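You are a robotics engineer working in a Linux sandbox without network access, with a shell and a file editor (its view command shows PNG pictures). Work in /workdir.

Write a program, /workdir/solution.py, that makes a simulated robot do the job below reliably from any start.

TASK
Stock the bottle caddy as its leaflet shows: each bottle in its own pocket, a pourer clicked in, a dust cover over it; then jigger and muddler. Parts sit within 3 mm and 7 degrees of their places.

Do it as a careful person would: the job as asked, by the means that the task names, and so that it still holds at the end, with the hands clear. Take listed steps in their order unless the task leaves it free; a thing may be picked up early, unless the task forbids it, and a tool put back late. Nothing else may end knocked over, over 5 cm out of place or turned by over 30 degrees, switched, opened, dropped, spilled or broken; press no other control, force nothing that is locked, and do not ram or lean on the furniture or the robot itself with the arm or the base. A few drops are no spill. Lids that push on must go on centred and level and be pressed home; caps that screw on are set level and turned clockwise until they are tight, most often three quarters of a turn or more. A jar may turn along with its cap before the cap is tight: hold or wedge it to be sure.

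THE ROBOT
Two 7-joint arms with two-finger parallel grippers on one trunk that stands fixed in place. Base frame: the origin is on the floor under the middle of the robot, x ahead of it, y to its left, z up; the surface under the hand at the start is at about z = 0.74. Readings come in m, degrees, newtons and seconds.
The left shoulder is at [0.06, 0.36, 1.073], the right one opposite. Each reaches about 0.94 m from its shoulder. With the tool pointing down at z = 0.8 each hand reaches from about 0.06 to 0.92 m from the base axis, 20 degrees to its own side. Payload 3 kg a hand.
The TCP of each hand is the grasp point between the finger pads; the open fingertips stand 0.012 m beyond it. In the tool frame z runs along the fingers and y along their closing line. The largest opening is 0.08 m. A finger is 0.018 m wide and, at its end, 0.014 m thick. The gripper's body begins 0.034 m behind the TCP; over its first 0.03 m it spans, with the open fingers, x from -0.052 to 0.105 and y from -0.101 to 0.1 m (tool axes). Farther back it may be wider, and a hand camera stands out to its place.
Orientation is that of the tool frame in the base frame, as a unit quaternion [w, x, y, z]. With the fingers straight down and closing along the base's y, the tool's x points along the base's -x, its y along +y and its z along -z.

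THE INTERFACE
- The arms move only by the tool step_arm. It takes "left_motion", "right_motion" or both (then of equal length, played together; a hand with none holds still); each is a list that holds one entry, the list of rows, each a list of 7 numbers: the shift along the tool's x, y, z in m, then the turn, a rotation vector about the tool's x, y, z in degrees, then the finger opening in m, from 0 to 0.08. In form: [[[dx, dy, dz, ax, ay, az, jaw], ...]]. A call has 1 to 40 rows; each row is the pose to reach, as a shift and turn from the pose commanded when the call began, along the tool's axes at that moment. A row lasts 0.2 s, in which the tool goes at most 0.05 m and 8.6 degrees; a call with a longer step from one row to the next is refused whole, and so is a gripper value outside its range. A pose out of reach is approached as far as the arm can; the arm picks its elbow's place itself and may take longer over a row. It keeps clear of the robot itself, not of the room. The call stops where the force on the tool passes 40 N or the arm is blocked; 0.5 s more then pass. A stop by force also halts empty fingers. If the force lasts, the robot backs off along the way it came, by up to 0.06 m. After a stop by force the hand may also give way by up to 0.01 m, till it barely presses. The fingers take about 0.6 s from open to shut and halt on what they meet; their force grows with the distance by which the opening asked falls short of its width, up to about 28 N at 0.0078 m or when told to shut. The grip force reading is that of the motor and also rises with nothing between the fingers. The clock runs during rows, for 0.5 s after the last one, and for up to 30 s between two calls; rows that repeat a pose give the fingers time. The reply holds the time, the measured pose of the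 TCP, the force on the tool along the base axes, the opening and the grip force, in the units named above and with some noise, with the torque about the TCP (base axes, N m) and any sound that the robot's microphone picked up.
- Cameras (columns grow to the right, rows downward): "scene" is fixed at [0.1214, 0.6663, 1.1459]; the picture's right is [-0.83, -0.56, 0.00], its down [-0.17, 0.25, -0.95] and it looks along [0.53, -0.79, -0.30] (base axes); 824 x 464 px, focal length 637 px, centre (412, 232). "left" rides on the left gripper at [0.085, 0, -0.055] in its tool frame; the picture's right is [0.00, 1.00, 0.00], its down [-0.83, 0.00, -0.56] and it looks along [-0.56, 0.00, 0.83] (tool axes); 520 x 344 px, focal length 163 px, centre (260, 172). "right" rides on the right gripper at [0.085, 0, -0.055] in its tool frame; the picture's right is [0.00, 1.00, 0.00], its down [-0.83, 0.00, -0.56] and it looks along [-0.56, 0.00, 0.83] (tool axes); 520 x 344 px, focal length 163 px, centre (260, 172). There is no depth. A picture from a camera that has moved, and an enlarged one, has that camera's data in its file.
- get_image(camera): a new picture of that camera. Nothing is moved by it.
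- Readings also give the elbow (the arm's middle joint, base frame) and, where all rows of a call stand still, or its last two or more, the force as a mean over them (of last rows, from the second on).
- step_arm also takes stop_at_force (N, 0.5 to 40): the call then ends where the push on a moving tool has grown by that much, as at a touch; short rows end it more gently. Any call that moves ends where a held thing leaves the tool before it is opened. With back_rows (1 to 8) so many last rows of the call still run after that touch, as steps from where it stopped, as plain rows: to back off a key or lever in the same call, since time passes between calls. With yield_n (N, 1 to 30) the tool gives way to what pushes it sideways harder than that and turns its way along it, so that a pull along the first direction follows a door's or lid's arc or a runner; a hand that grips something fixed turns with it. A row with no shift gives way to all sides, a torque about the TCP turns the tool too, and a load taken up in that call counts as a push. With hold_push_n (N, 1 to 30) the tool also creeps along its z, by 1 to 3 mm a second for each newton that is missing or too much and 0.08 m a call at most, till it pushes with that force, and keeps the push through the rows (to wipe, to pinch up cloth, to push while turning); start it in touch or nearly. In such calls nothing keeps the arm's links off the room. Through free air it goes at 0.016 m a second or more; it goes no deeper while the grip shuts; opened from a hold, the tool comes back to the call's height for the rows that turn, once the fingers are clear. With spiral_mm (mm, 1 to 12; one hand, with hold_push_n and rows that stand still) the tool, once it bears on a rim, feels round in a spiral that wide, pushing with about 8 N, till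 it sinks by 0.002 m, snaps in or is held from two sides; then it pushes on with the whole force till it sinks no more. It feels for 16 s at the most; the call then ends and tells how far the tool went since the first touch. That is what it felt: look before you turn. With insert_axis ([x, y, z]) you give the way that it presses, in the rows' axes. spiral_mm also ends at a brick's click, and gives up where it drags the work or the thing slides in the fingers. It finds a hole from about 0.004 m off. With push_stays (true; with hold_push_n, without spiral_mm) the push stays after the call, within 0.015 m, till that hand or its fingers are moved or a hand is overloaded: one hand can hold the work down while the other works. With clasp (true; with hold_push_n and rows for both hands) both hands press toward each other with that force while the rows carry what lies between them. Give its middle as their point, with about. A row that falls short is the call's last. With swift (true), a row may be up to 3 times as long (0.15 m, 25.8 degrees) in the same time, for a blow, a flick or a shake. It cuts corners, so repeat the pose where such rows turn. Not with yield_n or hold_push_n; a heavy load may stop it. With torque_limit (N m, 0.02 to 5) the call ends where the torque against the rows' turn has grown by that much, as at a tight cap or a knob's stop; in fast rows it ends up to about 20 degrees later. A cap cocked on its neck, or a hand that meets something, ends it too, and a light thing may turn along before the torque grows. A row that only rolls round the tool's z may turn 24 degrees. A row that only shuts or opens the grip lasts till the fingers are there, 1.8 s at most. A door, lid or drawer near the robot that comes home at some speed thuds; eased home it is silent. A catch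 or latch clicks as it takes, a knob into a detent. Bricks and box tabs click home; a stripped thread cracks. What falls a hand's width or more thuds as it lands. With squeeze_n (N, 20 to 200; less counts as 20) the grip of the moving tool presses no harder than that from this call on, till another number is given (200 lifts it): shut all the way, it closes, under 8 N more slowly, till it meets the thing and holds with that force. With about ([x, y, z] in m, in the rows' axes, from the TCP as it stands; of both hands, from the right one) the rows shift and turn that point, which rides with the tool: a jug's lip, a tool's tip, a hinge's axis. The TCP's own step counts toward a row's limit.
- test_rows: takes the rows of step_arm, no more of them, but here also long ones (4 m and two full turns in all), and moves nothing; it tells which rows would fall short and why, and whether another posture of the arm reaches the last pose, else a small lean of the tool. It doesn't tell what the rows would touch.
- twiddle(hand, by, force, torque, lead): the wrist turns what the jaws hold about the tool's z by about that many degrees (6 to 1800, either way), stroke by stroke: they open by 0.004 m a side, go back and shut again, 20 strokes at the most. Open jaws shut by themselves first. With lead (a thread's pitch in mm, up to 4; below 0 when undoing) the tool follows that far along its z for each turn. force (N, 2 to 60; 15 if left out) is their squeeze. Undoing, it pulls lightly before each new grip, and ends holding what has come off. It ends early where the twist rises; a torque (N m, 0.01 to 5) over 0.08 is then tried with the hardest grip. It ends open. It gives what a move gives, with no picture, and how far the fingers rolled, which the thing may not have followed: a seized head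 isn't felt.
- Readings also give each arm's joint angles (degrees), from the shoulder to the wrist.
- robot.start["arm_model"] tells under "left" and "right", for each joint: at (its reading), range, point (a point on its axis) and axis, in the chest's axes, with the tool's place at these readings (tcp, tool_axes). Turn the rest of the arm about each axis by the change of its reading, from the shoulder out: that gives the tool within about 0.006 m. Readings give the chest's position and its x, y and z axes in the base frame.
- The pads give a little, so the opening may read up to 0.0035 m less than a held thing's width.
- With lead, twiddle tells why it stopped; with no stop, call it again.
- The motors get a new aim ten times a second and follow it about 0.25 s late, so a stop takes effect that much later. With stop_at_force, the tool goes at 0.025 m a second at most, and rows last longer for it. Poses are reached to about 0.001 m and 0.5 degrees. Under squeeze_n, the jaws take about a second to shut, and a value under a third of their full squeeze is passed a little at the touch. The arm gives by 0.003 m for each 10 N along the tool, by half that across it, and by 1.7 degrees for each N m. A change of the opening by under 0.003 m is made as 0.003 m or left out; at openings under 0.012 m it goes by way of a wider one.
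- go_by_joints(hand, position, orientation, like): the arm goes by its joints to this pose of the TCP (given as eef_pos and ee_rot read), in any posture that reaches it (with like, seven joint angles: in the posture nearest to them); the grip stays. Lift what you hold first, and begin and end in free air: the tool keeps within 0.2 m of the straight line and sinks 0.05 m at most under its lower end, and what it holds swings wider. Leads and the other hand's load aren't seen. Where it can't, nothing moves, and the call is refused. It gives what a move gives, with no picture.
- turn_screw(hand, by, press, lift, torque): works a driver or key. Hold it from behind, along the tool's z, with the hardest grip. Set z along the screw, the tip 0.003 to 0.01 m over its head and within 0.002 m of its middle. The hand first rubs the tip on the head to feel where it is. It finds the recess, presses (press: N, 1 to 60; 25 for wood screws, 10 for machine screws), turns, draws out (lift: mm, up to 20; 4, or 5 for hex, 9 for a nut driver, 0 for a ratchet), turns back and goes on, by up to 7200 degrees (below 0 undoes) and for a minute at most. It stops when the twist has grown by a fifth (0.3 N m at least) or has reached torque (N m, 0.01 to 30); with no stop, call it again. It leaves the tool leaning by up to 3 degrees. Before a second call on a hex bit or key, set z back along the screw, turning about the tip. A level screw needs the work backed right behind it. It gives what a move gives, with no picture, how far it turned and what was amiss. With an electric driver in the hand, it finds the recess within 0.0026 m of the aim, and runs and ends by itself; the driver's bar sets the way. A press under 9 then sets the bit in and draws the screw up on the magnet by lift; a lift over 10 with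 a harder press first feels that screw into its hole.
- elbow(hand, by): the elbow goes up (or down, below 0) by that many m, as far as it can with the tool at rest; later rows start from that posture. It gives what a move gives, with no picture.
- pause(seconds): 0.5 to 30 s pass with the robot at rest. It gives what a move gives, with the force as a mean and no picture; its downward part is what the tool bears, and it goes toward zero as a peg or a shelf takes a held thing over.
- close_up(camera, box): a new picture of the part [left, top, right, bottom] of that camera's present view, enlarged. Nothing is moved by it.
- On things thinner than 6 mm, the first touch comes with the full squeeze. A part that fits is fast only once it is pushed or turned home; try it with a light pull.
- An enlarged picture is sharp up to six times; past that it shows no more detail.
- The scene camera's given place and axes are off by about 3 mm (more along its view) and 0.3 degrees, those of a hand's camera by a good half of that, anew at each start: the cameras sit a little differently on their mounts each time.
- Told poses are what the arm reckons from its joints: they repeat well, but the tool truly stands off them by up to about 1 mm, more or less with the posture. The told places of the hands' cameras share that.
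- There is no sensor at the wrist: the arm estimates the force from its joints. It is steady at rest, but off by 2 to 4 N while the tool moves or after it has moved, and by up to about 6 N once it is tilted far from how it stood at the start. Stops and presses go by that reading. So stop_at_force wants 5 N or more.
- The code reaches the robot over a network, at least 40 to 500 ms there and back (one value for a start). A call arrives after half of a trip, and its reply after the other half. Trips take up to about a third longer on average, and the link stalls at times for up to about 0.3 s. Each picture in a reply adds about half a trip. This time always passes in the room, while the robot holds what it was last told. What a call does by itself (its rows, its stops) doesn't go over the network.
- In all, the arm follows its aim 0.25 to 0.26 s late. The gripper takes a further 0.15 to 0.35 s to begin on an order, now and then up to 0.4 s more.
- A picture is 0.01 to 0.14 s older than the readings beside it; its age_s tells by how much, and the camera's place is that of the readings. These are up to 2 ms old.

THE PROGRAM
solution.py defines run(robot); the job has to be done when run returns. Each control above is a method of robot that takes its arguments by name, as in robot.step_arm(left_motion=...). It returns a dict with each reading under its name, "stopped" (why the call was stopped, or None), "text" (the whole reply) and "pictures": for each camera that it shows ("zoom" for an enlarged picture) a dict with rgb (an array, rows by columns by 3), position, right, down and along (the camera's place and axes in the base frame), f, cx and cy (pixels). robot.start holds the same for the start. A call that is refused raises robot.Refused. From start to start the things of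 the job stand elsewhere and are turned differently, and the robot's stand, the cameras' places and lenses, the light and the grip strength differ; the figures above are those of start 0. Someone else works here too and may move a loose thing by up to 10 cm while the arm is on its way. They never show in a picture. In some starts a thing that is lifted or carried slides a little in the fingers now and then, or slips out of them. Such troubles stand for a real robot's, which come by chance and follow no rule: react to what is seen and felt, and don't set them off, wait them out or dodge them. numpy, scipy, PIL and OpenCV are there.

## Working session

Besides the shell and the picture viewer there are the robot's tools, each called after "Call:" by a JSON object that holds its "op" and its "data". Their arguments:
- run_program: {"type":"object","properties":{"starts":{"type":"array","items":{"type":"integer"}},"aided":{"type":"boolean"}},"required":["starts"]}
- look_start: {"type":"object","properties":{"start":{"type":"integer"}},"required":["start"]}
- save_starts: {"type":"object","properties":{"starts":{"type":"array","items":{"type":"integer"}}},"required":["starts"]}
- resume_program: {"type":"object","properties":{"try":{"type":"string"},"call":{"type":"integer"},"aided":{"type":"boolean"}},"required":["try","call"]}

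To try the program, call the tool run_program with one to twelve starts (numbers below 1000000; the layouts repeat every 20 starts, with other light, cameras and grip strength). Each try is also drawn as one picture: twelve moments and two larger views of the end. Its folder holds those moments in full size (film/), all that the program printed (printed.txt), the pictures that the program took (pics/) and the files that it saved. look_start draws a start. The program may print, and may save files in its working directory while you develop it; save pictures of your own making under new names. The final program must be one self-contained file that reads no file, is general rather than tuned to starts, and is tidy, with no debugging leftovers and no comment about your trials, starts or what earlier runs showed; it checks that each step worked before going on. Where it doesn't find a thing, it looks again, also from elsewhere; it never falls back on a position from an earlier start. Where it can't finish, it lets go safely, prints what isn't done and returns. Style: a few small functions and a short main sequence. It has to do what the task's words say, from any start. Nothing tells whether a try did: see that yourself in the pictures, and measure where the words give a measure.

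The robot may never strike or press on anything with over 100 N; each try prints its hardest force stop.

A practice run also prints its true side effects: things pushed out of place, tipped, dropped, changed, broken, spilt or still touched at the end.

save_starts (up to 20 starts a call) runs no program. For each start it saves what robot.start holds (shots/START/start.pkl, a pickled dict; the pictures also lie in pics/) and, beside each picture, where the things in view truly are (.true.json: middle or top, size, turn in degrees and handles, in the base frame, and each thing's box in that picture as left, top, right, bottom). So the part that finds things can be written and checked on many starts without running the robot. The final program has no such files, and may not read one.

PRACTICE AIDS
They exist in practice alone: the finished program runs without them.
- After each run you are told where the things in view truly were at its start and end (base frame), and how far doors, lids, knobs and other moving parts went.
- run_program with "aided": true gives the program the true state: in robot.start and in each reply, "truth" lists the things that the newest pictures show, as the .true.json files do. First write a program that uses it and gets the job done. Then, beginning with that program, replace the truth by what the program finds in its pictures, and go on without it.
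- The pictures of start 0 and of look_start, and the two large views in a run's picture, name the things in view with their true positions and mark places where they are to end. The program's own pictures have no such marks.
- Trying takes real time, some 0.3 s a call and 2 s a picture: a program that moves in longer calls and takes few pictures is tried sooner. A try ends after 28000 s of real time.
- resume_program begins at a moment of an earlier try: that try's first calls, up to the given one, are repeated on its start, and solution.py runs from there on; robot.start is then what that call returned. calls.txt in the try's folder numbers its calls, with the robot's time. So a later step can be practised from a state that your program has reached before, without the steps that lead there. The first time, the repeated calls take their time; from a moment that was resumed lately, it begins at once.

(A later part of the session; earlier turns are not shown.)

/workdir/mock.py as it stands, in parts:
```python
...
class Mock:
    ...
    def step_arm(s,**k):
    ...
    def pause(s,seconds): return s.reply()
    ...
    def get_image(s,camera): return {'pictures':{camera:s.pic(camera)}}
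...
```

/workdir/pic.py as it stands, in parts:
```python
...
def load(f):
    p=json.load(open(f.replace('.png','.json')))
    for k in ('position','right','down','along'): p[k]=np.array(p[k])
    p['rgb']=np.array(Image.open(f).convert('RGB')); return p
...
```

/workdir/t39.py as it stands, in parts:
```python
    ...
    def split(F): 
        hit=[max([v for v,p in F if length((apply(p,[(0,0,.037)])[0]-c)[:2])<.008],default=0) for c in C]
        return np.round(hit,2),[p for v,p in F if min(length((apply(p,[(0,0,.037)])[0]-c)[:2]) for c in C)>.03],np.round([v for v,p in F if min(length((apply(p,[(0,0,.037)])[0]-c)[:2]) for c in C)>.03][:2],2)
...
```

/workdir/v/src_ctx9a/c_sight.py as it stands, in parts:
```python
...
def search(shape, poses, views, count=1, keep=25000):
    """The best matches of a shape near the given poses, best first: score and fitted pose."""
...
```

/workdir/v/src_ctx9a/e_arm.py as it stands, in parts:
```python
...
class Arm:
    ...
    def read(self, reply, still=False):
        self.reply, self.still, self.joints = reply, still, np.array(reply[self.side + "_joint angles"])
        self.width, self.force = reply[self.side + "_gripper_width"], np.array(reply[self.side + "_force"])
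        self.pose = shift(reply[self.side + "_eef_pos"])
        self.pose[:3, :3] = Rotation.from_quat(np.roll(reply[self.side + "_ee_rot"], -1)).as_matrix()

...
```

View /workdir/runs/031_start234/film.png

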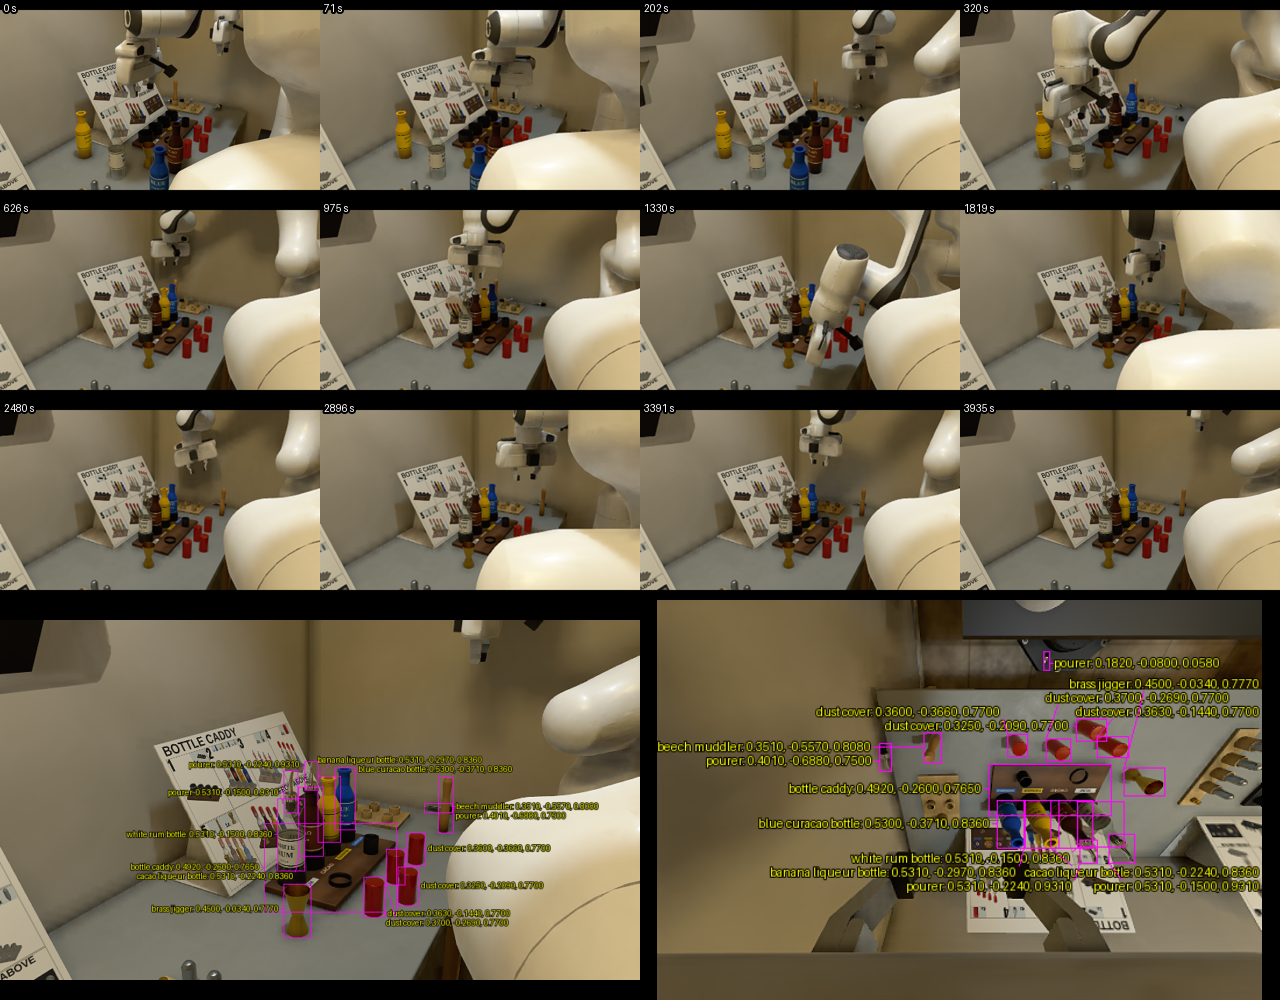

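```bash
cd /workdir && ls runs/031_start234/pics | head -8; cat runs/031_start234/pics/$(ls runs/031_start234/pics | grep json | sed -n 20p); echo; awk '{printf "%s:%s:%s ", $1, int($2), substr($4,1,1)}' runs/031_start234/calls.txt | cut -c1-600; cat sheet.py; awk 'NF>4' runs/031_start234/calls.txt | head -20
```

```text
000_left.json
000_left.png
000_right.json
000_right.png
000_scene.json
000_scene.png
007_left.json
007_left.png
{"position": [0.422, -0.3448, 1.0225], "right": [-0.9655, 0.2605, 0.0012], "down": [0.2163, 0.7995, 0.5604], "along": [0.145, 0.5413, -0.8283], "f": 245.3, "cx": 390.6, "cy": 258.4, "age_s": 0.034}
1:1:p 2:3:p 3:4:g 4:6:g 5:8:p 6:8:g 7:10:g 8:11:g 9:13:p 10:13:g 11:18:g 12:19:p 13:19:c 14:19:c 15:20:c 16:22:g 17:23:p 18:23:c 19:23:c 20:24:c 21:26:g 22:27:p 23:28:c 24:28:c 25:28:c 26:28:c 27:30:g 28:32:g 29:33:p 30:33:c 31:33:c 32:34:c 33:36:g 34:38:g 35:40:g 36:41:p 37:41:c 38:41:c 39:42:c 40:44:g 41:45:g 42:47:p 43:47:c 44:47:c 45:47:c 46:47:c 47:48:c 48:50:g 49:52:g 50:54:g 51:56:g 52:57:p 53:57:c 54:58:c 55:58:c 56:59:g 57:60:p 58:61:c 59:61:c 60:61:c 61:63:g 62:65:p 63:65:c 64:65:c 65:65:c 66:65:c 67:66:c 68:68:g 69:70:g 70:71:p 71:71:c 72:72:c 73:72:c 74:72:c 75:104:g 76:106:g 77:10
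import sys
from PIL import Image
def sheet(files,cols,out,scale=1):
    ims=[Image.open(f).convert('RGB') if isinstance(f,str) else Image.fromarray(f) for f in files]
    if scale!=1: ims=[m.resize((int(m.width*scale),int(m.height*scale)),Image.LANCZOS) for m in ims]
    w=max(m.width for m in ims);h=max(m.height for m in ims)
    W=Image.new('RGB',(w*cols,h*((len(ims)+cols-1)//cols)))
    for i,m in enumerate(ims): W.paste(m,((i%cols)*w,(i//cols)*h))
    W.save(out)
if __name__=='__main__':
    sheet(sys.argv[3:],int(sys.argv[1]),'/workdir/v/a.png',float(sys.argv[2]))
```

```bash
cd /workdir && cat > tl.py <<'EOF'
"""tl.py dir lo hi : list pictures (call, time, camera pos, where the view's centre meets the table)"""
import sys,glob,json,numpy as np,os
d=sys.argv[1]; lo,hi=int(sys.argv[2]),int(sys.argv[3])
T={int(l.split()[0]):float(l.split()[1]) for l in open(d+'/calls.txt')}
fs=sorted(glob.glob(d+'/pics/*.json'),key=lambda f:int(os.path.basename(f).split('_')[0]))
last=None
for f in fs:
    n=int(os.path.basename(f).split('_')[0])
    if lo<=n<=hi:
        j=json.load(open(f)); p=np.array(j['position'])
        if last is not None and np.allclose(p,last,atol=1e-3): continue
        last=p
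        v=np.array(j['along'])+np.array(j['right'])*(260-j['cx'])/j['f']+np.array(j['down'])*(172-j['cy'])/j['f']
        q=p+v*(0.75-p[2])/v[2]
        print(n,int(T.get(n,0)),os.path.basename(f).split('_')[1][:1],'cam%.2f,%.2f,%.2f'%tuple(p),'>%.2f,%.2f'%tuple(q[:2]),end=' | ')
EOF
python3 tl.py runs/031_start234 100 900
```

```text
105 162 z cam0.71,-0.64,1.01 >0.66,-0.58 | 116 191 z cam0.48,-0.43,0.89 >0.54,-0.44 | 120 196 z cam0.48,-0.43,0.83 >0.54,-0.44 | 140 236 z cam0.40,-0.55,0.83 >0.36,-0.51 | 143 242 z cam0.40,-0.55,0.89 >0.36,-0.51 | 152 255 z cam0.26,0.10,1.04 >0.38,0.10 | 156 263 z cam0.26,0.10,0.98 >0.40,0.10 | 170 290 z cam0.61,-0.39,1.03 >0.36,-0.33 | 177 300 z cam0.61,-0.39,1.00 >0.46,-0.35 | 187 315 z cam0.28,-0.05,1.04 >0.40,-0.05 | 191 322 z cam0.28,-0.05,0.98 >0.43,-0.05 | 202 345 z cam0.44,-0.22,1.03 >0.71,-0.22 | 210 357 z cam0.44,-0.22,1.00 >0.60,-0.22 | 218 368 z cam0.42,0.06,1.04 >0.54,0.06 | 222 376 z cam0.42,0.06,0.98 >0.56,0.06 | 233 398 z cam0.49,-0.22,1.03 >0.61,0.01 | 240 414 z cam0.49,-0.22,1.00 >0.56,-0.09 | 246 422 z cam0.65,-0.06,1.04 >0.68,0.06 | 250 432 z cam0.65,-0.06,0.98 >0.68,0.08 | 262 449 z cam0.57,-0.37,1.03 >0.44,-0.14 | 269 458 z cam0.57,-0.37,1.00 >0.50,-0.24 | 278 477 z cam0.33,-0.48,0.96 >0.35,-0.50 | 281 481 z cam0.33,-0.48,0.90 >0.35,-0.50 | 293 499 z cam0.62,-0.20,0.96 >1.48,-0.68 | 302 512 z cam0.56,-0.19,1.10 >0.49,-0.10 | 307 520 z cam0.45,-0.22,1.10 >0.63,-0.06 | 322 546 z cam0.49,-0.23,1.10 >0.58,-0.05 | 326 554 z cam0.58,-0.15,1.10 >0.48,-0.15 | 342 575 z cam0.49,-0.24,1.10 >0.58,-0.05 | 346 577 z cam0.58,-0.15,1.10 >0.48,-0.15 | 353 583 z cam0.38,-0.65,0.96 >0.39,-0.62 | 357 587 z cam0.38,-0.65,0.90 >0.39,-0.62 | 370 601 l cam0.36,0.31,1.24 >0.70,0.31 | 375 611 r cam0.37,-0.23,1.24 >0.70,-0.23 | 378 614 z cam0.27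,-0.53,1.10 >0.31,-0.56 | 383 621 z cam0.40,-0.45,1.10 >0.48,-0.64 | 390 629 z cam0.27,-0.31,1.12 >0.31,-0.59 | 398 658 z cam0.28,0.04,1.11 >0.31,-0.23 | 403 666 z cam0.41,0.04,1.12 >0.48,0.02 | 408 675 z cam0.26,-0.15,1.11 >0.31,-0.29 | 419 694 z cam0.36,-0.53,0.96 >0.41,-0.63 | 423 705 z cam0.39,-0.53,0.97 >0.40,-0.64 | 432 711 z cam0.59,-0.53,1.01 >0.66,-0.58 | 440 716 z cam0.59,-0.65,1.01 >0.65,-0.58 | 448 726 z cam0.36,-0.60,0.94 >0.44,-0.57 | 451 728 z cam0.36,-0.60,0.88 >0.44,-0.57 | 463 746 l cam0.37,0.34,1.24 >0.71,0.33 | 468 752 r cam0.35,-0.26,1.24 >0.69,-0.26 | 471 758 z cam0.27,-0.51,1.10 >0.31,-0.56 | 476 764 z cam0.40,-0.44,1.09 >0.48,-0.64 | 483 774 z cam0.27,-0.31,1.12 >0.31,-0.60 | 491 794 z cam0.26,0.03,1.12 >0.31,-0.26 | 496 800 z cam0.40,0.04,1.12 >0.46,0.02 | 500 823 z cam0.26,-0.15,1.11 >0.31,-0.29 | 512 849 z cam0.58,-0.65,1.01 >0.65,-0.58 | 520 868 z cam0.71,-0.65,1.01 >0.66,-0.58 | 527 880 z cam0.50,-0.64,1.01 >0.44,-0.57 | 533 890 z cam0.37,-0.64,1.01 >0.44,-0.57 | 540 909 z cam0.43,-0.52,1.01 >0.47,-0.60 | 546 918 z cam0.52,-0.52,1.01 >0.48,-0.60 | 552 929 z cam0.42,-0.42,1.01 >0.47,-0.35 | 557 937 z cam0.54,-0.42,0.96 >0.45,-0.34 | 560 942 z cam0.58,-0.22,1.10 >0.48,-0.23 | 564 949 z cam0.49,-0.31,1.10 >0.58,-0.12 | 570 957 z cam0.58,-0.59,0.94 >0.66,-0.58 | 573 962 z cam0.58,-0.59,0.88 >0.65,-0.58 | 590 987 z cam0.28,-0.52,0.88 >0.35,-0.56 | 593 990 z cam0.28,-0.52,0.94 >0.35,-0.56 | 602 1005 z cam0.32,-0.55,0.96 >0.35,-0.55 | 605 1011 z cam0.32,-0.55,0.90 >0.36,-0.55 | 616 1025 z cam0.62,-0.27,0.96 >1.49,-0.76 | 625 1039 z cam0.55,-0.28,1.10 >0.51,-0.15 | 629 1044 z cam0.43,-0.28,1.10 >0.65,-0.16 | 644 1071 z cam0.49,-0.31,1.10 >0.58,-0.12 | 648 1082 z cam0.58,-0.22,1.10 >0.48,-0.22 | 663 1108 z cam0.49,-0.31,1.10 >0.58,-0.12 | 667 1116 z cam0.57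,-0.22,1.10 >0.48,-0.22 | 671 1121 z cam0.58,-0.30,1.10 >0.48,-0.30 | 675 1130 z cam0.49,-0.38,1.10 >0.58,-0.20 | 679 1133 z cam0.56,-0.59,1.06 >0.61,-0.54 | 682 1134 z cam0.56,-0.59,1.00 >0.62,-0.53 | 694 1145 z cam0.31,-0.56,0.99 >0.38,-0.56 | 697 1146 z cam0.30,-0.56,1.05 >0.37,-0.56 | 705 1152 z cam0.57,-0.54,0.91 >0.57,-0.64 | 708 1153 z cam0.57,-0.54,0.86 >0.57,-0.64 | 722 1189 l cam0.35,0.35,1.26 >0.70,0.35 | 726 1197 r cam0.35,-0.26,1.27 >0.71,-0.26 | 729 1200 z cam0.27,-0.51,1.10 >0.31,-0.56 | 734 1217 z cam0.41,-0.44,1.10 >0.49,-0.65 | 741 1228 z cam0.26,-0.31,1.11 >0.31,-0.59 | 750 1260 z cam0.27,0.04,1.12 >0.31,-0.25 | 755 1272 z cam0.41,0.03,1.11 >0.57,-0.30 | 759 1281 z cam0.27,-0.15,1.12 >0.31,-0.29 | 771 1303 z cam0.55,-0.54,0.96 >0.57,-0.65 | 784 1336 z cam0.40,-0.17,1.01 >0.48,-0.17 | 788 1338 z cam0.45,-0.24,1.02 >0.48,-0.17 | 795 1343 z cam0.43,-0.52,1.01 >0.47,-0.60 | 801 1363 z cam0.52,-0.52,1.01 >0.47,-0.60 | 805 1369 z cam0.43,-0.24,1.10 >0.65,-0.36 | 810 1379 z cam0.43,-0.36,1.10 >0.65,-0.23 | 818 1383 z cam0.56,-0.52,0.89 >0.55,-0.63 | 821 1386 z cam0.56,-0.52,0.83 >0.55,-0.63 | 836 1398 z cam0.24,0.01,0.83 >0.35,0.02 | 840 1401 z cam0.24,0.01,0.89 >0.35,0.02 | 844 1420 z cam0.28,0.06,1.06 >0.27,-0.04 | 851 1430 z cam0.31,-0.05,1.06 >0.30,-0.04 | 861 1473 l cam0.37,0.33,1.27 >0.72,0.33 | 865 1475 r cam0.35,-0.25,1.26 >0.70,-0.25 | 868 1478 z cam0.26,-0.53,1.10 >0.31,-0.56 | 873 1483 z cam0.41,-0.45,1.09 >0.49,-0.63 | 880 1493 z cam0.27,-0.32,1.11 >0.31,-0.59 | 888 1500 z cam0.28,0.04,1.12 >0.31,-0.23 | 893 1511 z cam0.42,0.03,1.12 >0.57,-0.30 | 898 1516 z cam0.26,-0.16,1.11 >0.31,-0.29 | 
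```

```bash
cd /workdir && P=runs/031_start234/pics; python3 sheet.py 4 0.7 $(for n in 353 357 419 423 448 451 705 708 771 818 821 836 840 844 851 143; do ls $P/${n}_*.png; done); sed -n '357,370p;451,463p;708,722p;821,844p' runs/031_start234/calls.txt | tr '\n' '|'
```

```text
357 587.2 s close_up|358 587.4 s close_up|359 588.9 s go_by_joints|360 590.0 s pause|361 590.1 s close_up|362 590.4 s close_up|363 592.8 s go_by_joints|364 593.9 s pause|365 594.1 s close_up|366 594.3 s close_up|367 594.5 s close_up|368 594.7 s close_up|369 594.9 s close_up|370 601.0 s go_by_joints|451 728.0 s close_up|452 729.9 s go_by_joints|453 731.0 s pause|454 731.2 s close_up|455 731.4 s close_up|456 731.6 s close_up|457 731.8 s close_up|458 732.0 s close_up|459 738.7 s go_by_joints|460 740.8 s go_by_joints|461 742.8 s go_by_joints|462 745.4 s go_by_joints|463 746.5 s step_arm|708 1153.4 s close_up|709 1160.1 s go_by_joints|710 1162.2 s go_by_joints|711 1164.1 s go_by_joints|712 1165.9 s go_by_joints|713 1167.7 s go_by_joints|714 1169.2 s step_arm|715 1170.3 s pause|716 1170.4 s close_up|717 1172.0 s step_arm|718 1172.8 s go_by_joints|719 1174.3 s step_arm|720 1175.4 s pause|721 1175.5 s close_up|722 1189.0 s step_arm|821 1386.7 s pause|822 1386.8 s close_up|823 1387.1 s close_up|824 1387.3 s close_up|825 1387.5 s close_up|826 1389.6 s go_by_joints|827 1391.7 s go_by_joints|828 1393.8 s go_by_joints|829 1395.0 s pause|830 1395.1 s close_up|831 1395.3 s close_up|832 1395.5 s close_up|833 1397.2 s go_by_joints|834 1398.4 s pause|835 1398.5 s close_up|836 1398.8 s close_up|837 1400.4 s go_by_joints|838 1401.5 s pause|839 1401.7 s close_up|840 1401.9 s close_up|841 1402.1 s close_up|842 1402.3 s close_up|843 1402.5 s close_up|844 1420.2 s go_by_joints|
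```

View /workdir/v/a.png

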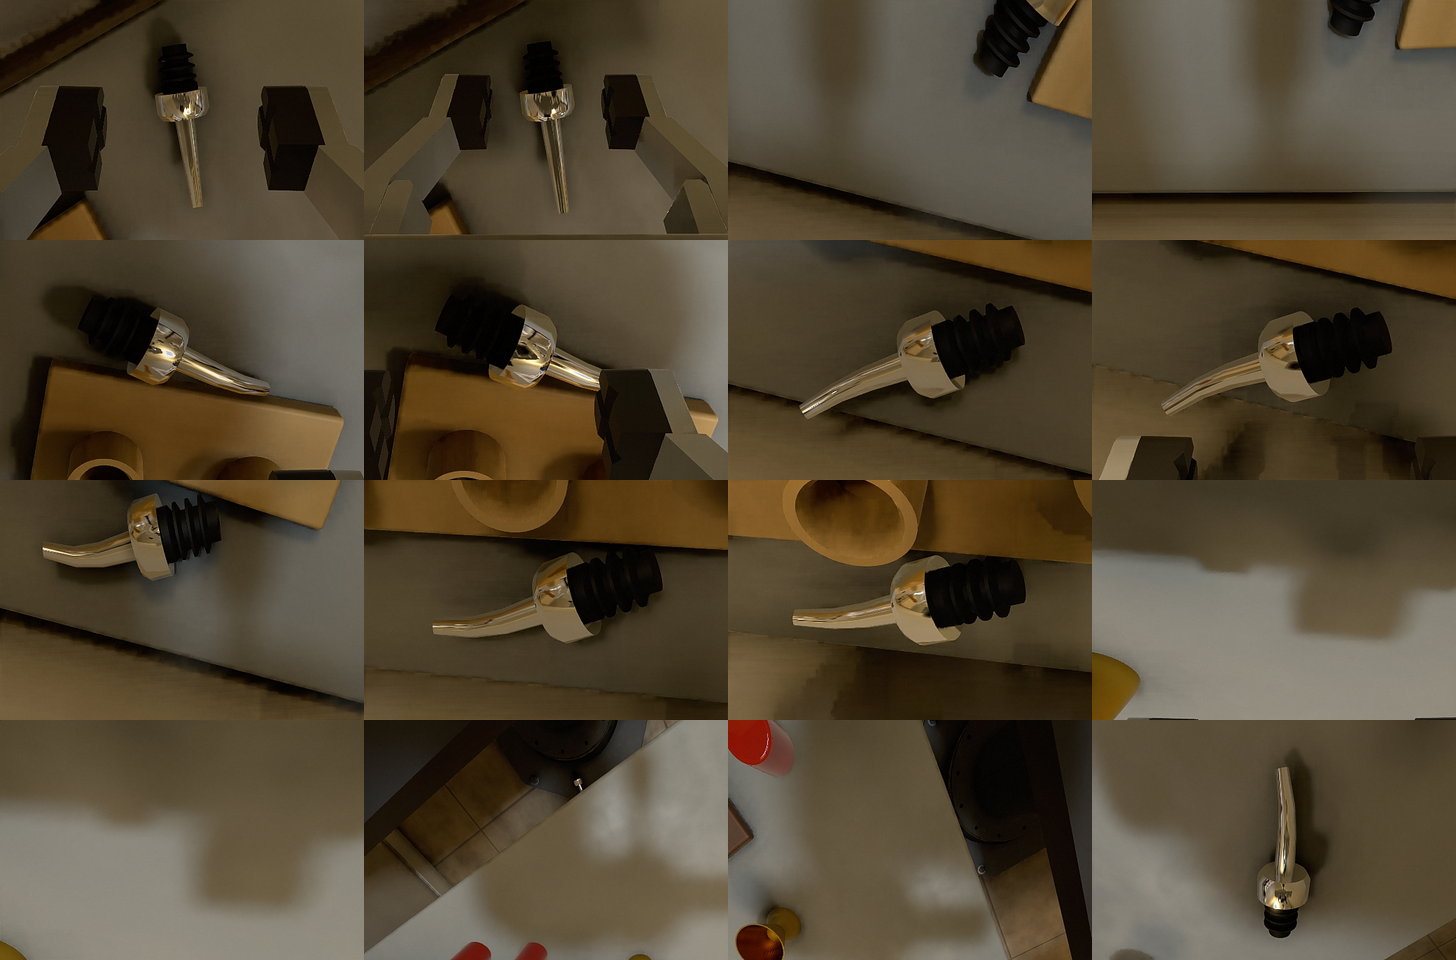

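```bash
cd /workdir && cat > tl.py <<'EOF'
"""tl.py dir lo hi : list calls between picture numbers lo..hi, with pictures (number, camera pos, where the view's centre meets the table)"""
import sys,glob,json,numpy as np,os
d=sys.argv[1]; lo,hi=int(sys.argv[2]),int(sys.argv[3])
C=[l.split() for l in open(d+'/calls.txt')]
fs=[f for f in sorted(glob.glob(d+'/pics/*.json'),key=lambda f:int(os.path.basename(f).split('_')[0])) if not os.path.basename(f).startswith('000')]
k=0; n=0; last=None; t0=0
for c in C:
    if c[3] in('close_up','get_image'):
        f=fs[k]; k+=1; n=int(os.path.basename(f).split('_')[0])
        j=json.load(open(f)); p=np.array(j['position'])
        if lo<=n<=hi and not(last is not None and np.allclose(p,last,atol=1e-3)):
            v=np.array(j['along'])+np.array(j['right'])*(260-j['cx'])/j['f']+np.array(j['down'])*(172-j['cy'])/j['f']
            q=p+v*(0.75-p[2])/v[2]
            print('\n#%s t%s pic%d'%(c[0],c[1],n),'cam%.2f,%.2f,%.2f'%tuple(p),'>%.2f,%.2f'%tuple(q[:2]),end=' ')
        last=p
    elif lo<=n<=hi: print('%s%.1f'%(c[3][0],float(c[1])-t0),end=' ')
    t0=float(c[1])
EOF
python3 tl.py runs/031_start234 353 375; python3 tl.py runs/031_start234 448 463;  python3 tl.py runs/031_start234 705 722;  python3 tl.py runs/031_start234 818 844
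```

```text
#313 t531.0 pic353 cam0.38,-0.65,0.96 >0.39,-0.62 s3.5 p1.1 
#316 t535.7 pic357 cam0.38,-0.65,0.90 >0.39,-0.62 s1.9 s3.0 s1.6 s1.3 s1.6 p1.6 p1.7 s2.1 s1.5 g2.0 g2.1 p1.1 
#329 t557.4 pic370 cam0.36,0.31,1.24 >0.70,0.31 g2.0 g2.4 p1.1 
#333 t563.1 pic375 cam0.37,-0.23,1.24 >0.70,-0.23 g7.2 p1.1 
#403 t666.2 pic448 cam0.36,-0.60,0.94 >0.44,-0.57 s3.7 p1.1 
#406 t671.2 pic451 cam0.36,-0.60,0.88 >0.44,-0.57 s1.5 s2.9 s1.6 s2.0 s2.3 p1.7 p1.6 s1.1 g2.2 g2.6 p1.1 
#418 t691.9 pic463 cam0.37,0.34,1.24 >0.71,0.33 g2.7 g2.3 p1.2 
#651 t1087.8 pic705 cam0.57,-0.54,0.91 >0.57,-0.64 s3.7 p1.1 
#654 t1092.8 pic708 cam0.57,-0.54,0.86 >0.57,-0.64 s1.6 s3.0 s1.6 s2.1 s1.9 p1.6 p1.6 s1.2 s1.4 g2.0 g1.9 g2.6 p1.1 
#668 t1116.5 pic722 cam0.35,0.35,1.26 >0.70,0.35 g2.1 g2.2 p1.1 
#761 t1282.9 pic818 cam0.56,-0.52,0.89 >0.55,-0.63 s3.5 p1.1 
#764 t1287.6 pic821 cam0.56,-0.52,0.83 >0.55,-0.63 s1.6 s3.0 s1.7 s2.0 s3.2 s1.4 g3.1 g2.3 s7.5 s2.6 s3.0 s1.3 s1.6 p4.7 
#779 t1326.7 pic836 cam0.24,0.01,0.83 >0.35,0.02 s3.7 p1.2 
#782 t1331.7 pic840 cam0.24,0.01,0.89 >0.35,0.02 s2.5 g2.1 p1.1 
#786 t1337.6 pic844 cam0.28,0.06,1.06 >0.27,-0.04 
```

```bash
cd /workdir && cat > solution.py <<'EOF'
import numpy as np, cv2
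from scipy.spatial.transform import Rotation
def run(robot):
    k=[0]
    def shot(tag,r0=None):
        r=robot.get_image(camera='right'); k[0]+=1
        cv2.imwrite('p%02d.png'%k[0],r['pictures']['right']['rgb'][...,::-1])
        t=[(t['centre'],t.get('tilt'),t.get('yaw')) for t in r.get('truth',[]) if t['name']=='pourer' and t['centre'][2]<.9]
        print(tag,r0 and (r0['clock'],r0['right_eef_pos'],r0['right_gripper_width'],r0['right_force'],r0['stopped']),t)
    r=robot.start; R=Rotation.from_quat(np.roll(r['right_ee_rot'],-1)).as_matrix(); print(R.round(2).tolist(),r['right_joint angles'])
    shot('now',r); jaw=min(.08,r['right_gripper_width']+.0095)
    r=robot.step_arm(right_motion=[[[0,0,0,0,0,0,jaw]]*3]); shot('open',r)
    up=R.T@[0,0,.045]
    r=robot.step_arm(right_motion=[[[*(up*i/5).tolist(),0,0,0,jaw] for i in range(1,6)]]); shot('up',r)
    for i in range(4): r=robot.pause(seconds=.5); shot('wait',r)
EOF
```

```text
(no output)
```

Call:
{"op": "resume_program", "data": {"try": "031_start234", "call": 775, "aided": true}}

```text
start 234: the program ran to its end; ended at 1328 s after 13 calls; force stops 0; side effects: none; picture: runs/032_start234/film.png
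truly, at the start (base frame, m): bottle caddy middle [0.492, -0.26, 0.765], turned -90.0 degrees; white rum bottle middle [0.504, 0.056, 0.82], turned -60.0 degrees; dust cover middle [0.325, -0.209, 0.77], turned 120.0 degrees; cacao liqueur bottle middle [0.365, -0.052, 0.82], turned -16.0 degrees; dust cover middle [0.363, -0.144, 0.77], turned -22.0 degrees; banana liqueur bottle middle [0.67, 0.02, 0.82], turned 101.0 degrees; dust cover middle [0.36, -0.366, 0.77], turned -50.0 degrees; blue curacao bottle middle [0.342, 0.096, 0.82], turned -162.0 degrees; dust cover middle [0.37, -0.269, 0.77], turned -95.0 degrees; brass jigger middle [0.45, -0.034, 0.777], turned 146.0 degrees; beech muddler middle [0.597, -0.554, 0.817], turned -88.0 degrees; pourer middle [0.552, -0.449, 0.753], turned -102.0 degrees; pourer middle [0.394, -0.62, 0.752], turned -112.0 degrees; pourer middle [0.657, -0.581, 0.752], turned 124.0 degrees; pourer middle [0.571, -0.645, 0.752], turned 38.0 degrees; cream charger middle [0.48, 0.18, 0.782], turned -90.0 degrees
truly, at the end (base frame, m): bottle caddy middle [0.492, -0.26, 0.765], turned -90.0 degrees; white rum bottle middle [0.531, -0.15, 0.836], turned -1.0 degrees; dust cover middle [0.325, -0.209, 0.77], turned 120.0 degrees; cacao liqueur bottle middle [0.531, -0.224, 0.836], turned -17.0 degrees; dust cover middle [0.363, -0.144, 0.77], turned -22.0 degrees; banana liqueur bottle middle [0.531, -0.297, 0.836], turned 145.0 degrees; dust cover middle [0.36, -0.366, 0.77], turned -50.0 degrees; blue curacao bottle middle [0.53, -0.371, 0.836], turned 7.0 degrees; dust cover middle [0.37, -0.269, 0.77], turned -95.0 degrees; brass jigger middle [0.45, -0.034, 0.777], turned 146.0 degrees; beech muddler middle [0.351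, -0.557, 0.808], turned -133.0 degrees; pourer middle [0.531, -0.15, 0.931], turned -89.0 degrees; pourer middle [0.531, -0.224, 0.931], turned -89.0 degrees; cream charger middle [0.36, 0.18, 0.782], turned -90.0 degrees; cream charger middle [0.4, 0.18, 0.782], turned -90.0 degrees; cream charger middle [0.44, 0.18, 0.782], turned -90.0 degrees
[[-0.9, -0.3, 0.31], [-0.33, 0.94, -0.02], [-0.28, -0.12, -0.95]] [88.1, 31.2, -30.1, 142.1, -22.0, 3.3, 65.7]
now (1319.0, [0.3338, 0.0338, 0.7591], 0.0, [-0.5, 0.6, 0.5], None) [([0.401, -0.688, 0.75], 91, 91.0), ([0.182, -0.08, 0.058], 90, 81.0)]
open (1320.9, [0.3338, 0.0339, 0.7591], 0.0099, [-0.5, 0.6, 0.5], None) [([0.401, -0.688, 0.75], 91, 91.0), ([0.182, -0.08, 0.058], 90, 81.0)]
up (1322.7, [0.3335, 0.0334, 0.8039], 0.0099, [-0.4, 0.7, -0.3], None) [([0.401, -0.688, 0.75], 91, 91.0), ([0.182, -0.08, 0.058], 90, 81.0)]
wait (1324.1, [0.3335, 0.0334, 0.8036], 0.0099, [-0.5, 0.6, -0.3], None) [([0.401, -0.688, 0.75], 91, 91.0), ([0.182, -0.08, 0.058], 90, 81.0)]
wait (1325.4, [0.3335, 0.0335, 0.8036], 0.0099, [-0.5, 0.7, -0.2], None) [([0.401, -0.688, 0.75], 91, 91.0), ([0.182, -0.08, 0.058], 90, 81.0)]
wait (1326.8, [0.3335, 0.0335, 0.8037], 0.0099, [-0.5, 0.6, -0.3], None) [([0.401, -0.688, 0.75], 91, 91.0), ([0.182, -0.08, 0.058], 90, 81.0)]
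wait (1328.1, [0.3335, 0.0335, 0.8036], 0.0099, [-0.4, 0.7, -0.3], None) [([0.401, -0.688, 0.75], 91, 91.0), ([0.182, -0.08, 0.058], 90, 81.0)]
```

```bash
cd /workdir && cat > solution.py <<'EOF'
import numpy as np, cv2
from scipy.spatial.transform import Rotation
def run(robot):
    r=robot.start; R=Rotation.from_quat(np.roll(r['right_ee_rot'],-1)).as_matrix(); print(R.round(2).tolist(),r['right_joint angles'],r['right_eef_pos'],r['right_gripper_width'],r.get('stopped'))
    print([l for l in r.get('text','').split('\n') if not l.startswith(('left','right','chest'))])
    for c in('right','scene'):
        r=robot.get_image(camera=c); cv2.imwrite(c+'.png',r['pictures'][c]['rgb'][...,::-1])
        print([(t['centre'],t.get('tilt'),t.get('yaw')) for t in r.get('truth',[]) if t['name']=='pourer' and abs(t['centre'][2]-.931)>.002])
EOF
```

```text
(no output)
```

Call:
{"op": "resume_program", "data": {"try": "031_start234", "call": 772, "aided": true}}

```text
start 234: the program ran to its end; ended at 1306 s after 2 calls; force stops 0; side effects: bc pourer is still touched; picture: runs/033_start234/film.png
truly, at the start (base frame, m): bottle caddy middle [0.492, -0.26, 0.765], turned -90.0 degrees; white rum bottle middle [0.504, 0.056, 0.82], turned -60.0 degrees; dust cover middle [0.325, -0.209, 0.77], turned 120.0 degrees; cacao liqueur bottle middle [0.365, -0.052, 0.82], turned -16.0 degrees; dust cover middle [0.363, -0.144, 0.77], turned -22.0 degrees; banana liqueur bottle middle [0.67, 0.02, 0.82], turned 101.0 degrees; dust cover middle [0.36, -0.366, 0.77], turned -50.0 degrees; blue curacao bottle middle [0.342, 0.096, 0.82], turned -162.0 degrees; dust cover middle [0.37, -0.269, 0.77], turned -95.0 degrees; brass jigger middle [0.45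, -0.034, 0.777], turned 146.0 degrees; beech muddler middle [0.597, -0.554, 0.817], turned -88.0 degrees; pourer middle [0.552, -0.449, 0.753], turned -102.0 degrees; pourer middle [0.394, -0.62, 0.752], turned -112.0 degrees; pourer middle [0.657, -0.581, 0.752], turned 124.0 degrees; pourer middle [0.571, -0.645, 0.752], turned 38.0 degrees; cream charger middle [0.48, 0.18, 0.782], turned -90.0 degrees
truly, at the end (base frame, m): bottle caddy middle [0.492, -0.26, 0.765], turned -90.0 degrees; white rum bottle middle [0.531, -0.15, 0.836], turned -1.0 degrees; dust cover middle [0.325, -0.209, 0.77], turned 120.0 degrees; cacao liqueur bottle middle [0.531, -0.224, 0.836], turned -17.0 degrees; dust cover middle [0.363, -0.144, 0.77], turned -22.0 degrees; banana liqueur bottle middle [0.531, -0.297, 0.836], turned 145.0 degrees; dust cover middle [0.36, -0.366, 0.77], turned -50.0 degrees; blue curacao bottle middle [0.53, -0.371, 0.836], turned 7.0 degrees; dust cover middle [0.37, -0.269, 0.77], turned -95.0 degrees; brass jigger middle [0.45, -0.034, 0.777], turned 146.0 degrees; beech muddler middle [0.351, -0.557, 0.808], turned -133.0 degrees; pourer middle [0.531, -0.15, 0.931], turned -89.0 degrees; pourer middle [0.401, -0.688, 0.75], turned 91.0 degrees; pourer middle [0.531, -0.224, 0.931], turned -89.0 degrees; pourer middle [0.353, 0.023, 1.007], turned -129.0 degrees; cream charger middle [0.36, 0.18, 0.782], turned -90.0 degrees
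[[-0.9, -0.31, 0.31], [-0.33, 0.95, -0.02], [-0.28, -0.12, -0.95]] [96.4, -13.0, -37.0, 141.1, -33.8, 46.2, 63.8] [0.3338, 0.0335, 1.0142] 0.0358 None
['clock: 1305.9']
[([0.401, -0.688, 0.75], 91, 91.0), ([0.353, 0.023, 1.007], 93, -129.0)]
[([0.401, -0.688, 0.75], 91, 91.0), ([0.353, 0.023, 1.007], 93, -129.0)]
```

```bash
cd /workdir && python3 sheet.py 2 1.3 runs/033_start234/right.png runs/033_start234/scene.png
```

```text
(no output)
```

View /workdir/v/a.png

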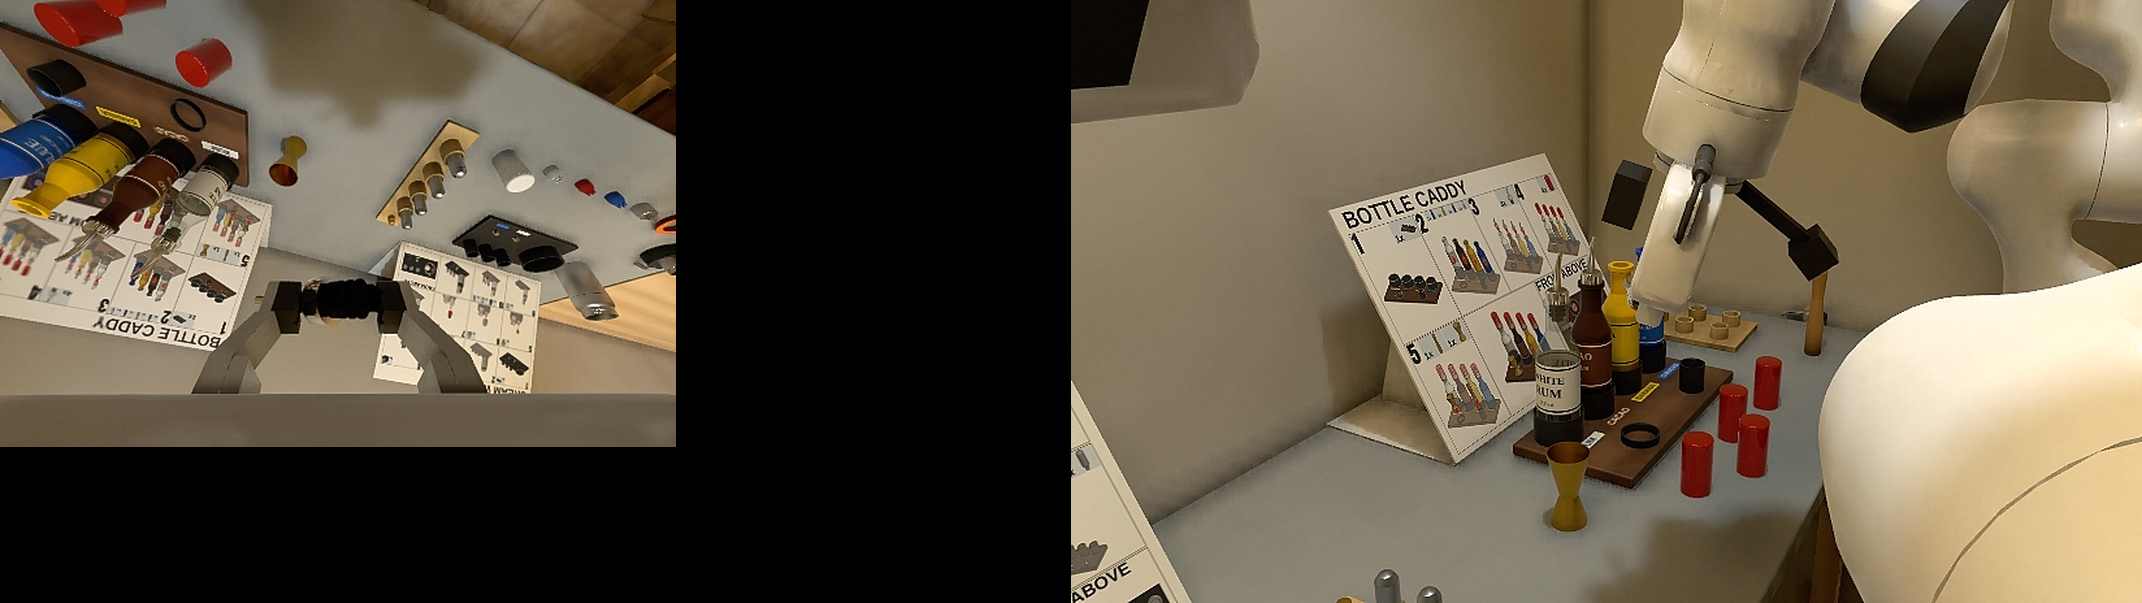

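```bash
cd /workdir && cat > grips.py <<'EOF'
import glob,re,collections,sys
S=collections.defaultdict(list)
for f in sorted(glob.glob('runs/0[1-9][0-9]_start*/log.txt')):
    run=int(f[5:8]); 
    if run<int(sys.argv[1]) or run==30: continue
    L=open(f).read().split('\n#')[1:]
    for b in L:
        h=b.split('\n')[0].split(); 
        if len(h)<5: continue
        kind=h[3]; key=(kind if kind in('pourer','cover','muddler','jigger') else 'bottle',h[2][:5],h[-2])
        if 'closed' not in b and 'trouble' not in b: continue
        tr=re.search(r'trouble \d+ (.*)',b); c=re.search(r'closed ([\d.]+)',b)
        pre=b[:tr.start()] if tr else b
        out='ok' if not tr or 'spout' in pre else tr.group(1)[:60]
        S[key].append((f[5:8]+'/'+f.split('start')[1].split('/')[0],h[-1],c and c.group(1),out))
for k in sorted(S):
    v=S[k]; print(k,len(v),'ok',sum(x[3]=='ok' for x in v), 'widths',sorted({round(float(x[2])) for x in v if x[2] and x[3]=='ok'}) if k[0]=='pourer' else '')
    for x in v:
        if x[3]!='ok': print('      ',*x)
EOF
python3 grips.py 15
```

```text
('bottle', 'SHIFT', 'w25') 2 ok 2 widths 
('bottle', 'STOCK', 'w25') 120 ok 112 widths 
       022/107 tilt60 23.4 Trouble('the curacao does not go into its place')
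       022/108 tilt60 None Trouble('the left arm was stopped on its way: stopped in row
       022/108 tilt60 None Trouble('the left arm was stopped on its way: stopped in row
       022/108 tilt60 None Trouble('the left arm was stopped on its way: stopped in row
       022/108 tilt60 None Trouble('the left arm was stopped on its way: stopped in row
       022/108 tilt60 None Trouble('the left arm was stopped on its way: stopped in row
       022/108 tilt60 None Trouble('the left arm was stopped on its way: stopped in row
       028/161 tilt45 None Lost('the cacao or a thing near it is gone')
('cover', 'SHIFT', 'w32') 9 ok 8 widths 
       022/106 tilt60 31.4 Refused('it found no way there; nothing moved')
('cover', 'STOCK', 'w32') 92 ok 80 widths 
       021/9 tilt0 None Lost('the cover is not where it was')
       022/119 tilt15 32.4 Trouble('the cover does not go into its place')
       023/139 tilt15 None Refused('it found no way there; nothing moved')
       028/171 tilt0 32.0 Trouble('the left arm was stopped on its way: stopped in row
       028/171 tilt0 32.0 Trouble('the cover does not go into its place')
       028/171 tilt15 32.0 Trouble('the cover does not go into its place')
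       028/171 tilt15 32.0 Trouble('the cover does not go into its place')
       028/171 tilt30 31.2 Trouble('the cover does not go into its place')
       028/171 tilt0 31.2 Trouble('the cover does not go into its place')
       028/171 tilt15 31.2 Trouble('the cover does not go into its place')
       028/171 tilt15 32.5 Trouble('the cover does not go into its place')
       028/172 tilt0 31.6 Lost('the cover did not come along')
('jigger', 'SHIFT', 'w42') 1 ok 1 widths 
('jigger', 'STOCK', 'w42') 19 ok 18 widths 
       028/173 tilt15 39.4 Lost('no way to take the muddler')
('muddler', 'SHIFT', 'w22') 13 ok 6 widths 
       021/10 tilt15 None Lost('the muddler is not where it was')
       021/10 tilt15 None Lost('the muddler is not where it was')
       021/10 tilt15 None Lost('the muddler is not where it was')
       021/10 tilt15 None Lost('the muddler is not where it was')
       021/10 tilt15 None Lost('the muddler is not where it was')
       021/10 tilt15 None Lost('the muddler is not where it was')
       021/10 tilt15 None Lost('the muddler is not where it was')
('muddler', 'STOCK', 'w22') 18 ok 18 widths 
('pourer', 'SHIFT', 'w17') 2 ok 2 widths [16]
('pourer', 'SHIFT', 'w19') 5 ok 3 widths [16, 23]
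       028/171 tilt44 23.4 Lost('the pourer did not come along')
       029/181 tilt18 None Lost('the pourer is gone')
('pourer', 'SHIFT', 'w19++') 2 ok 1 widths [16]
       029/181 tilt17 None Lost('the fingers did not get hold of the pourer')
('pourer', 'SHIFT', 'w25') 16 ok 10 widths [24]
       028/171 tilt30 23.9 Lost('the pourer or a thing near it is gone')
       028/172 tilt0 None Lost('the pourer or a thing near it is gone')
       028/172 tilt0 None Lost('the pourer or a thing near it is gone')
       029/181 tilt4 None Lost('the pourer is gone')
       029/181 tilt15 None Lost('the pourer is gone')
       029/181 tilt16 None Lost('the pourer is gone')
('pourer', 'SHIFT', 'w25++') 5 ok 3 widths [23, 24]
       028/161 tilt15 23.4 Lost('the pourer or a thing near it is gone')
       028/172 tilt15 None Lost('the pourer or a thing near it is gone')
('pourer', 'SHIFT', 'w29') 16 ok 15 widths [24, 25]
       029/195 tilt29 None Lost('the pourer is gone')
('pourer', 'SHIFT', 'w29+') 1 ok 0 widths []
       029/181 tilt36 None Lost('the pourer is gone')
('pourer', 'SHIFT', 'w29++') 1 ok 0 widths []
       029/181 tilt11 None Lost('the pourer is gone')
('pourer', 'SHIFT', 'w30') 3 ok 2 widths [16]
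       028/171 tilt15 25.2 Lost('the pourer or a thing near it is gone')
('pourer', 'SHIFT', 'w30++') 6 ok 1 widths [16]
       022/101 tilt30 None Lost('the fingers missed')
       022/101 tilt30 None Lost('the fingers missed')
       028/161 tilt26 15.6 Lost('the pourer or a thing near it is gone')
       029/181 tilt19 None Lost('the pourer is gone')
       029/181 tilt14 None Lost('the pourer is gone')
('pourer', 'SHIFT', 'w32') 1 ok 1 widths [8]
('pourer', 'SHIFT', 'w32++') 2 ok 1 widths [7]
       028/172 tilt26 None Lost('the pourer or a thing near it is gone')
('pourer', 'SHIFT', 'w37') 3 ok 3 widths [36]
('pourer', 'SHIFT', 'w39') 37 ok 19 widths [25, 36]
       023/120 tilt30 36.4 Lost('the pourer did not come along')
       023/123 tilt15 None Trouble('the right arm was stopped on its way: stopped (righ
       028/161 tilt7 None Lost('the pourer or a thing near it is gone')
       028/161 tilt0 None Lost('the pourer or a thing near it is gone')
       028/171 tilt45 None Lost('the pourer or a thing near it is gone')
       028/171 tilt30 36.4 Lost('the pourer or a thing near it is gone')
       028/171 tilt30 36.1 Lost('the pourer or a thing near it is gone')
       028/171 tilt0 None Lost('the pourer or a thing near it is gone')
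       028/173 tilt7 None Lost('the pourer or a thing near it is gone')
       029/195 tilt49 None Lost('the pourer is gone')
       029/195 tilt35 None Lost('the pourer is gone')
       029/195 tilt35 None Lost('the pourer is gone')
       029/195 tilt18 None Lost('the pourer is gone')
       029/195 tilt27 None Trouble('no free way for the right arm')
       029/195 tilt18 None Lost('no way to take the pourer')
       029/195 tilt38 None Lost('the pourer is gone')
       029/195 tilt55 None Lost('the pourer is gone')
       029/195 tilt22 None Lost('the pourer is gone')
('pourer', 'SHIFT', 'w39+') 10 ok 7 widths [36]
       028/161 tilt0 None Lost('the pourer or a thing near it is gone')
       029/186 tilt12 0.0 Lost('the fingers did not get hold of the pourer')
       029/195 tilt60 None Lost('the pourer is gone')
('pourer', 'SHIFT', 'w39++') 7 ok 7 widths [36]
('pourer', 'SHIFT', 'w8') 2 ok 1 widths [7]
       021/9 tilt15 None Lost('the pourer is not where it was')
('pourer', 'SHIFT', 'w9') 1 ok 0 widths []
       029/181 tilt22 None Lost('the pourer is gone')
('pourer', 'SHIFT', 'w9+') 1 ok 0 widths []
       028/170 tilt15 7.3 Lost('the pourer or a thing near it is gone')
('pourer', 'STOCK', 'w25') 121 ok 101 widths [23, 24]
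       021/10 tilt30 None Lost('the pourer is not where it was')
       021/2 tilt30 None Lost('the pourer is not where it was')
       021/2 tilt30 None Lost('the fingers missed')
       021/2 tilt45 None Lost('the fingers missed')
       021/2 tilt15 None Lost('the fingers missed')
       021/9 tilt15 None Lost('the pourer is not where it was')
       022/101 tilt30 None Lost('the fingers missed')
       023/127 tilt30 23.8 Trouble('the pourer does not go into its place')
       028/161 tilt15 None Lost('the pourer or a thing near it is gone')
       028/161 tilt15 None Lost('the pourer or a thing near it is gone')
       028/171 tilt30 23.9 Trouble('the left arm was stopped on its way: stopped in row
       028/171 tilt15 23.9 Lost('the pourer did not come along')
       028/171 tilt30 23.9 Trouble('the left arm was stopped on its way: stopped in row
       028/173 tilt15 23.5 Trouble('the pourer does not go into its place')
       028/173 tilt13 23.5 Trouble('the pourer hangs askew')
       029/181 tilt30 23.8 Trouble('the pourer hangs askew')
       029/181 tilt16 23.8 Trouble('the pourer hangs askew')
       029/181 tilt34 23.8 Trouble('the pourer hangs askew')
       029/191 tilt35 23.8 Trouble('the pourer does not go into its place')
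       029/191 tilt31 23.8 Trouble('the pourer hangs askew')
```

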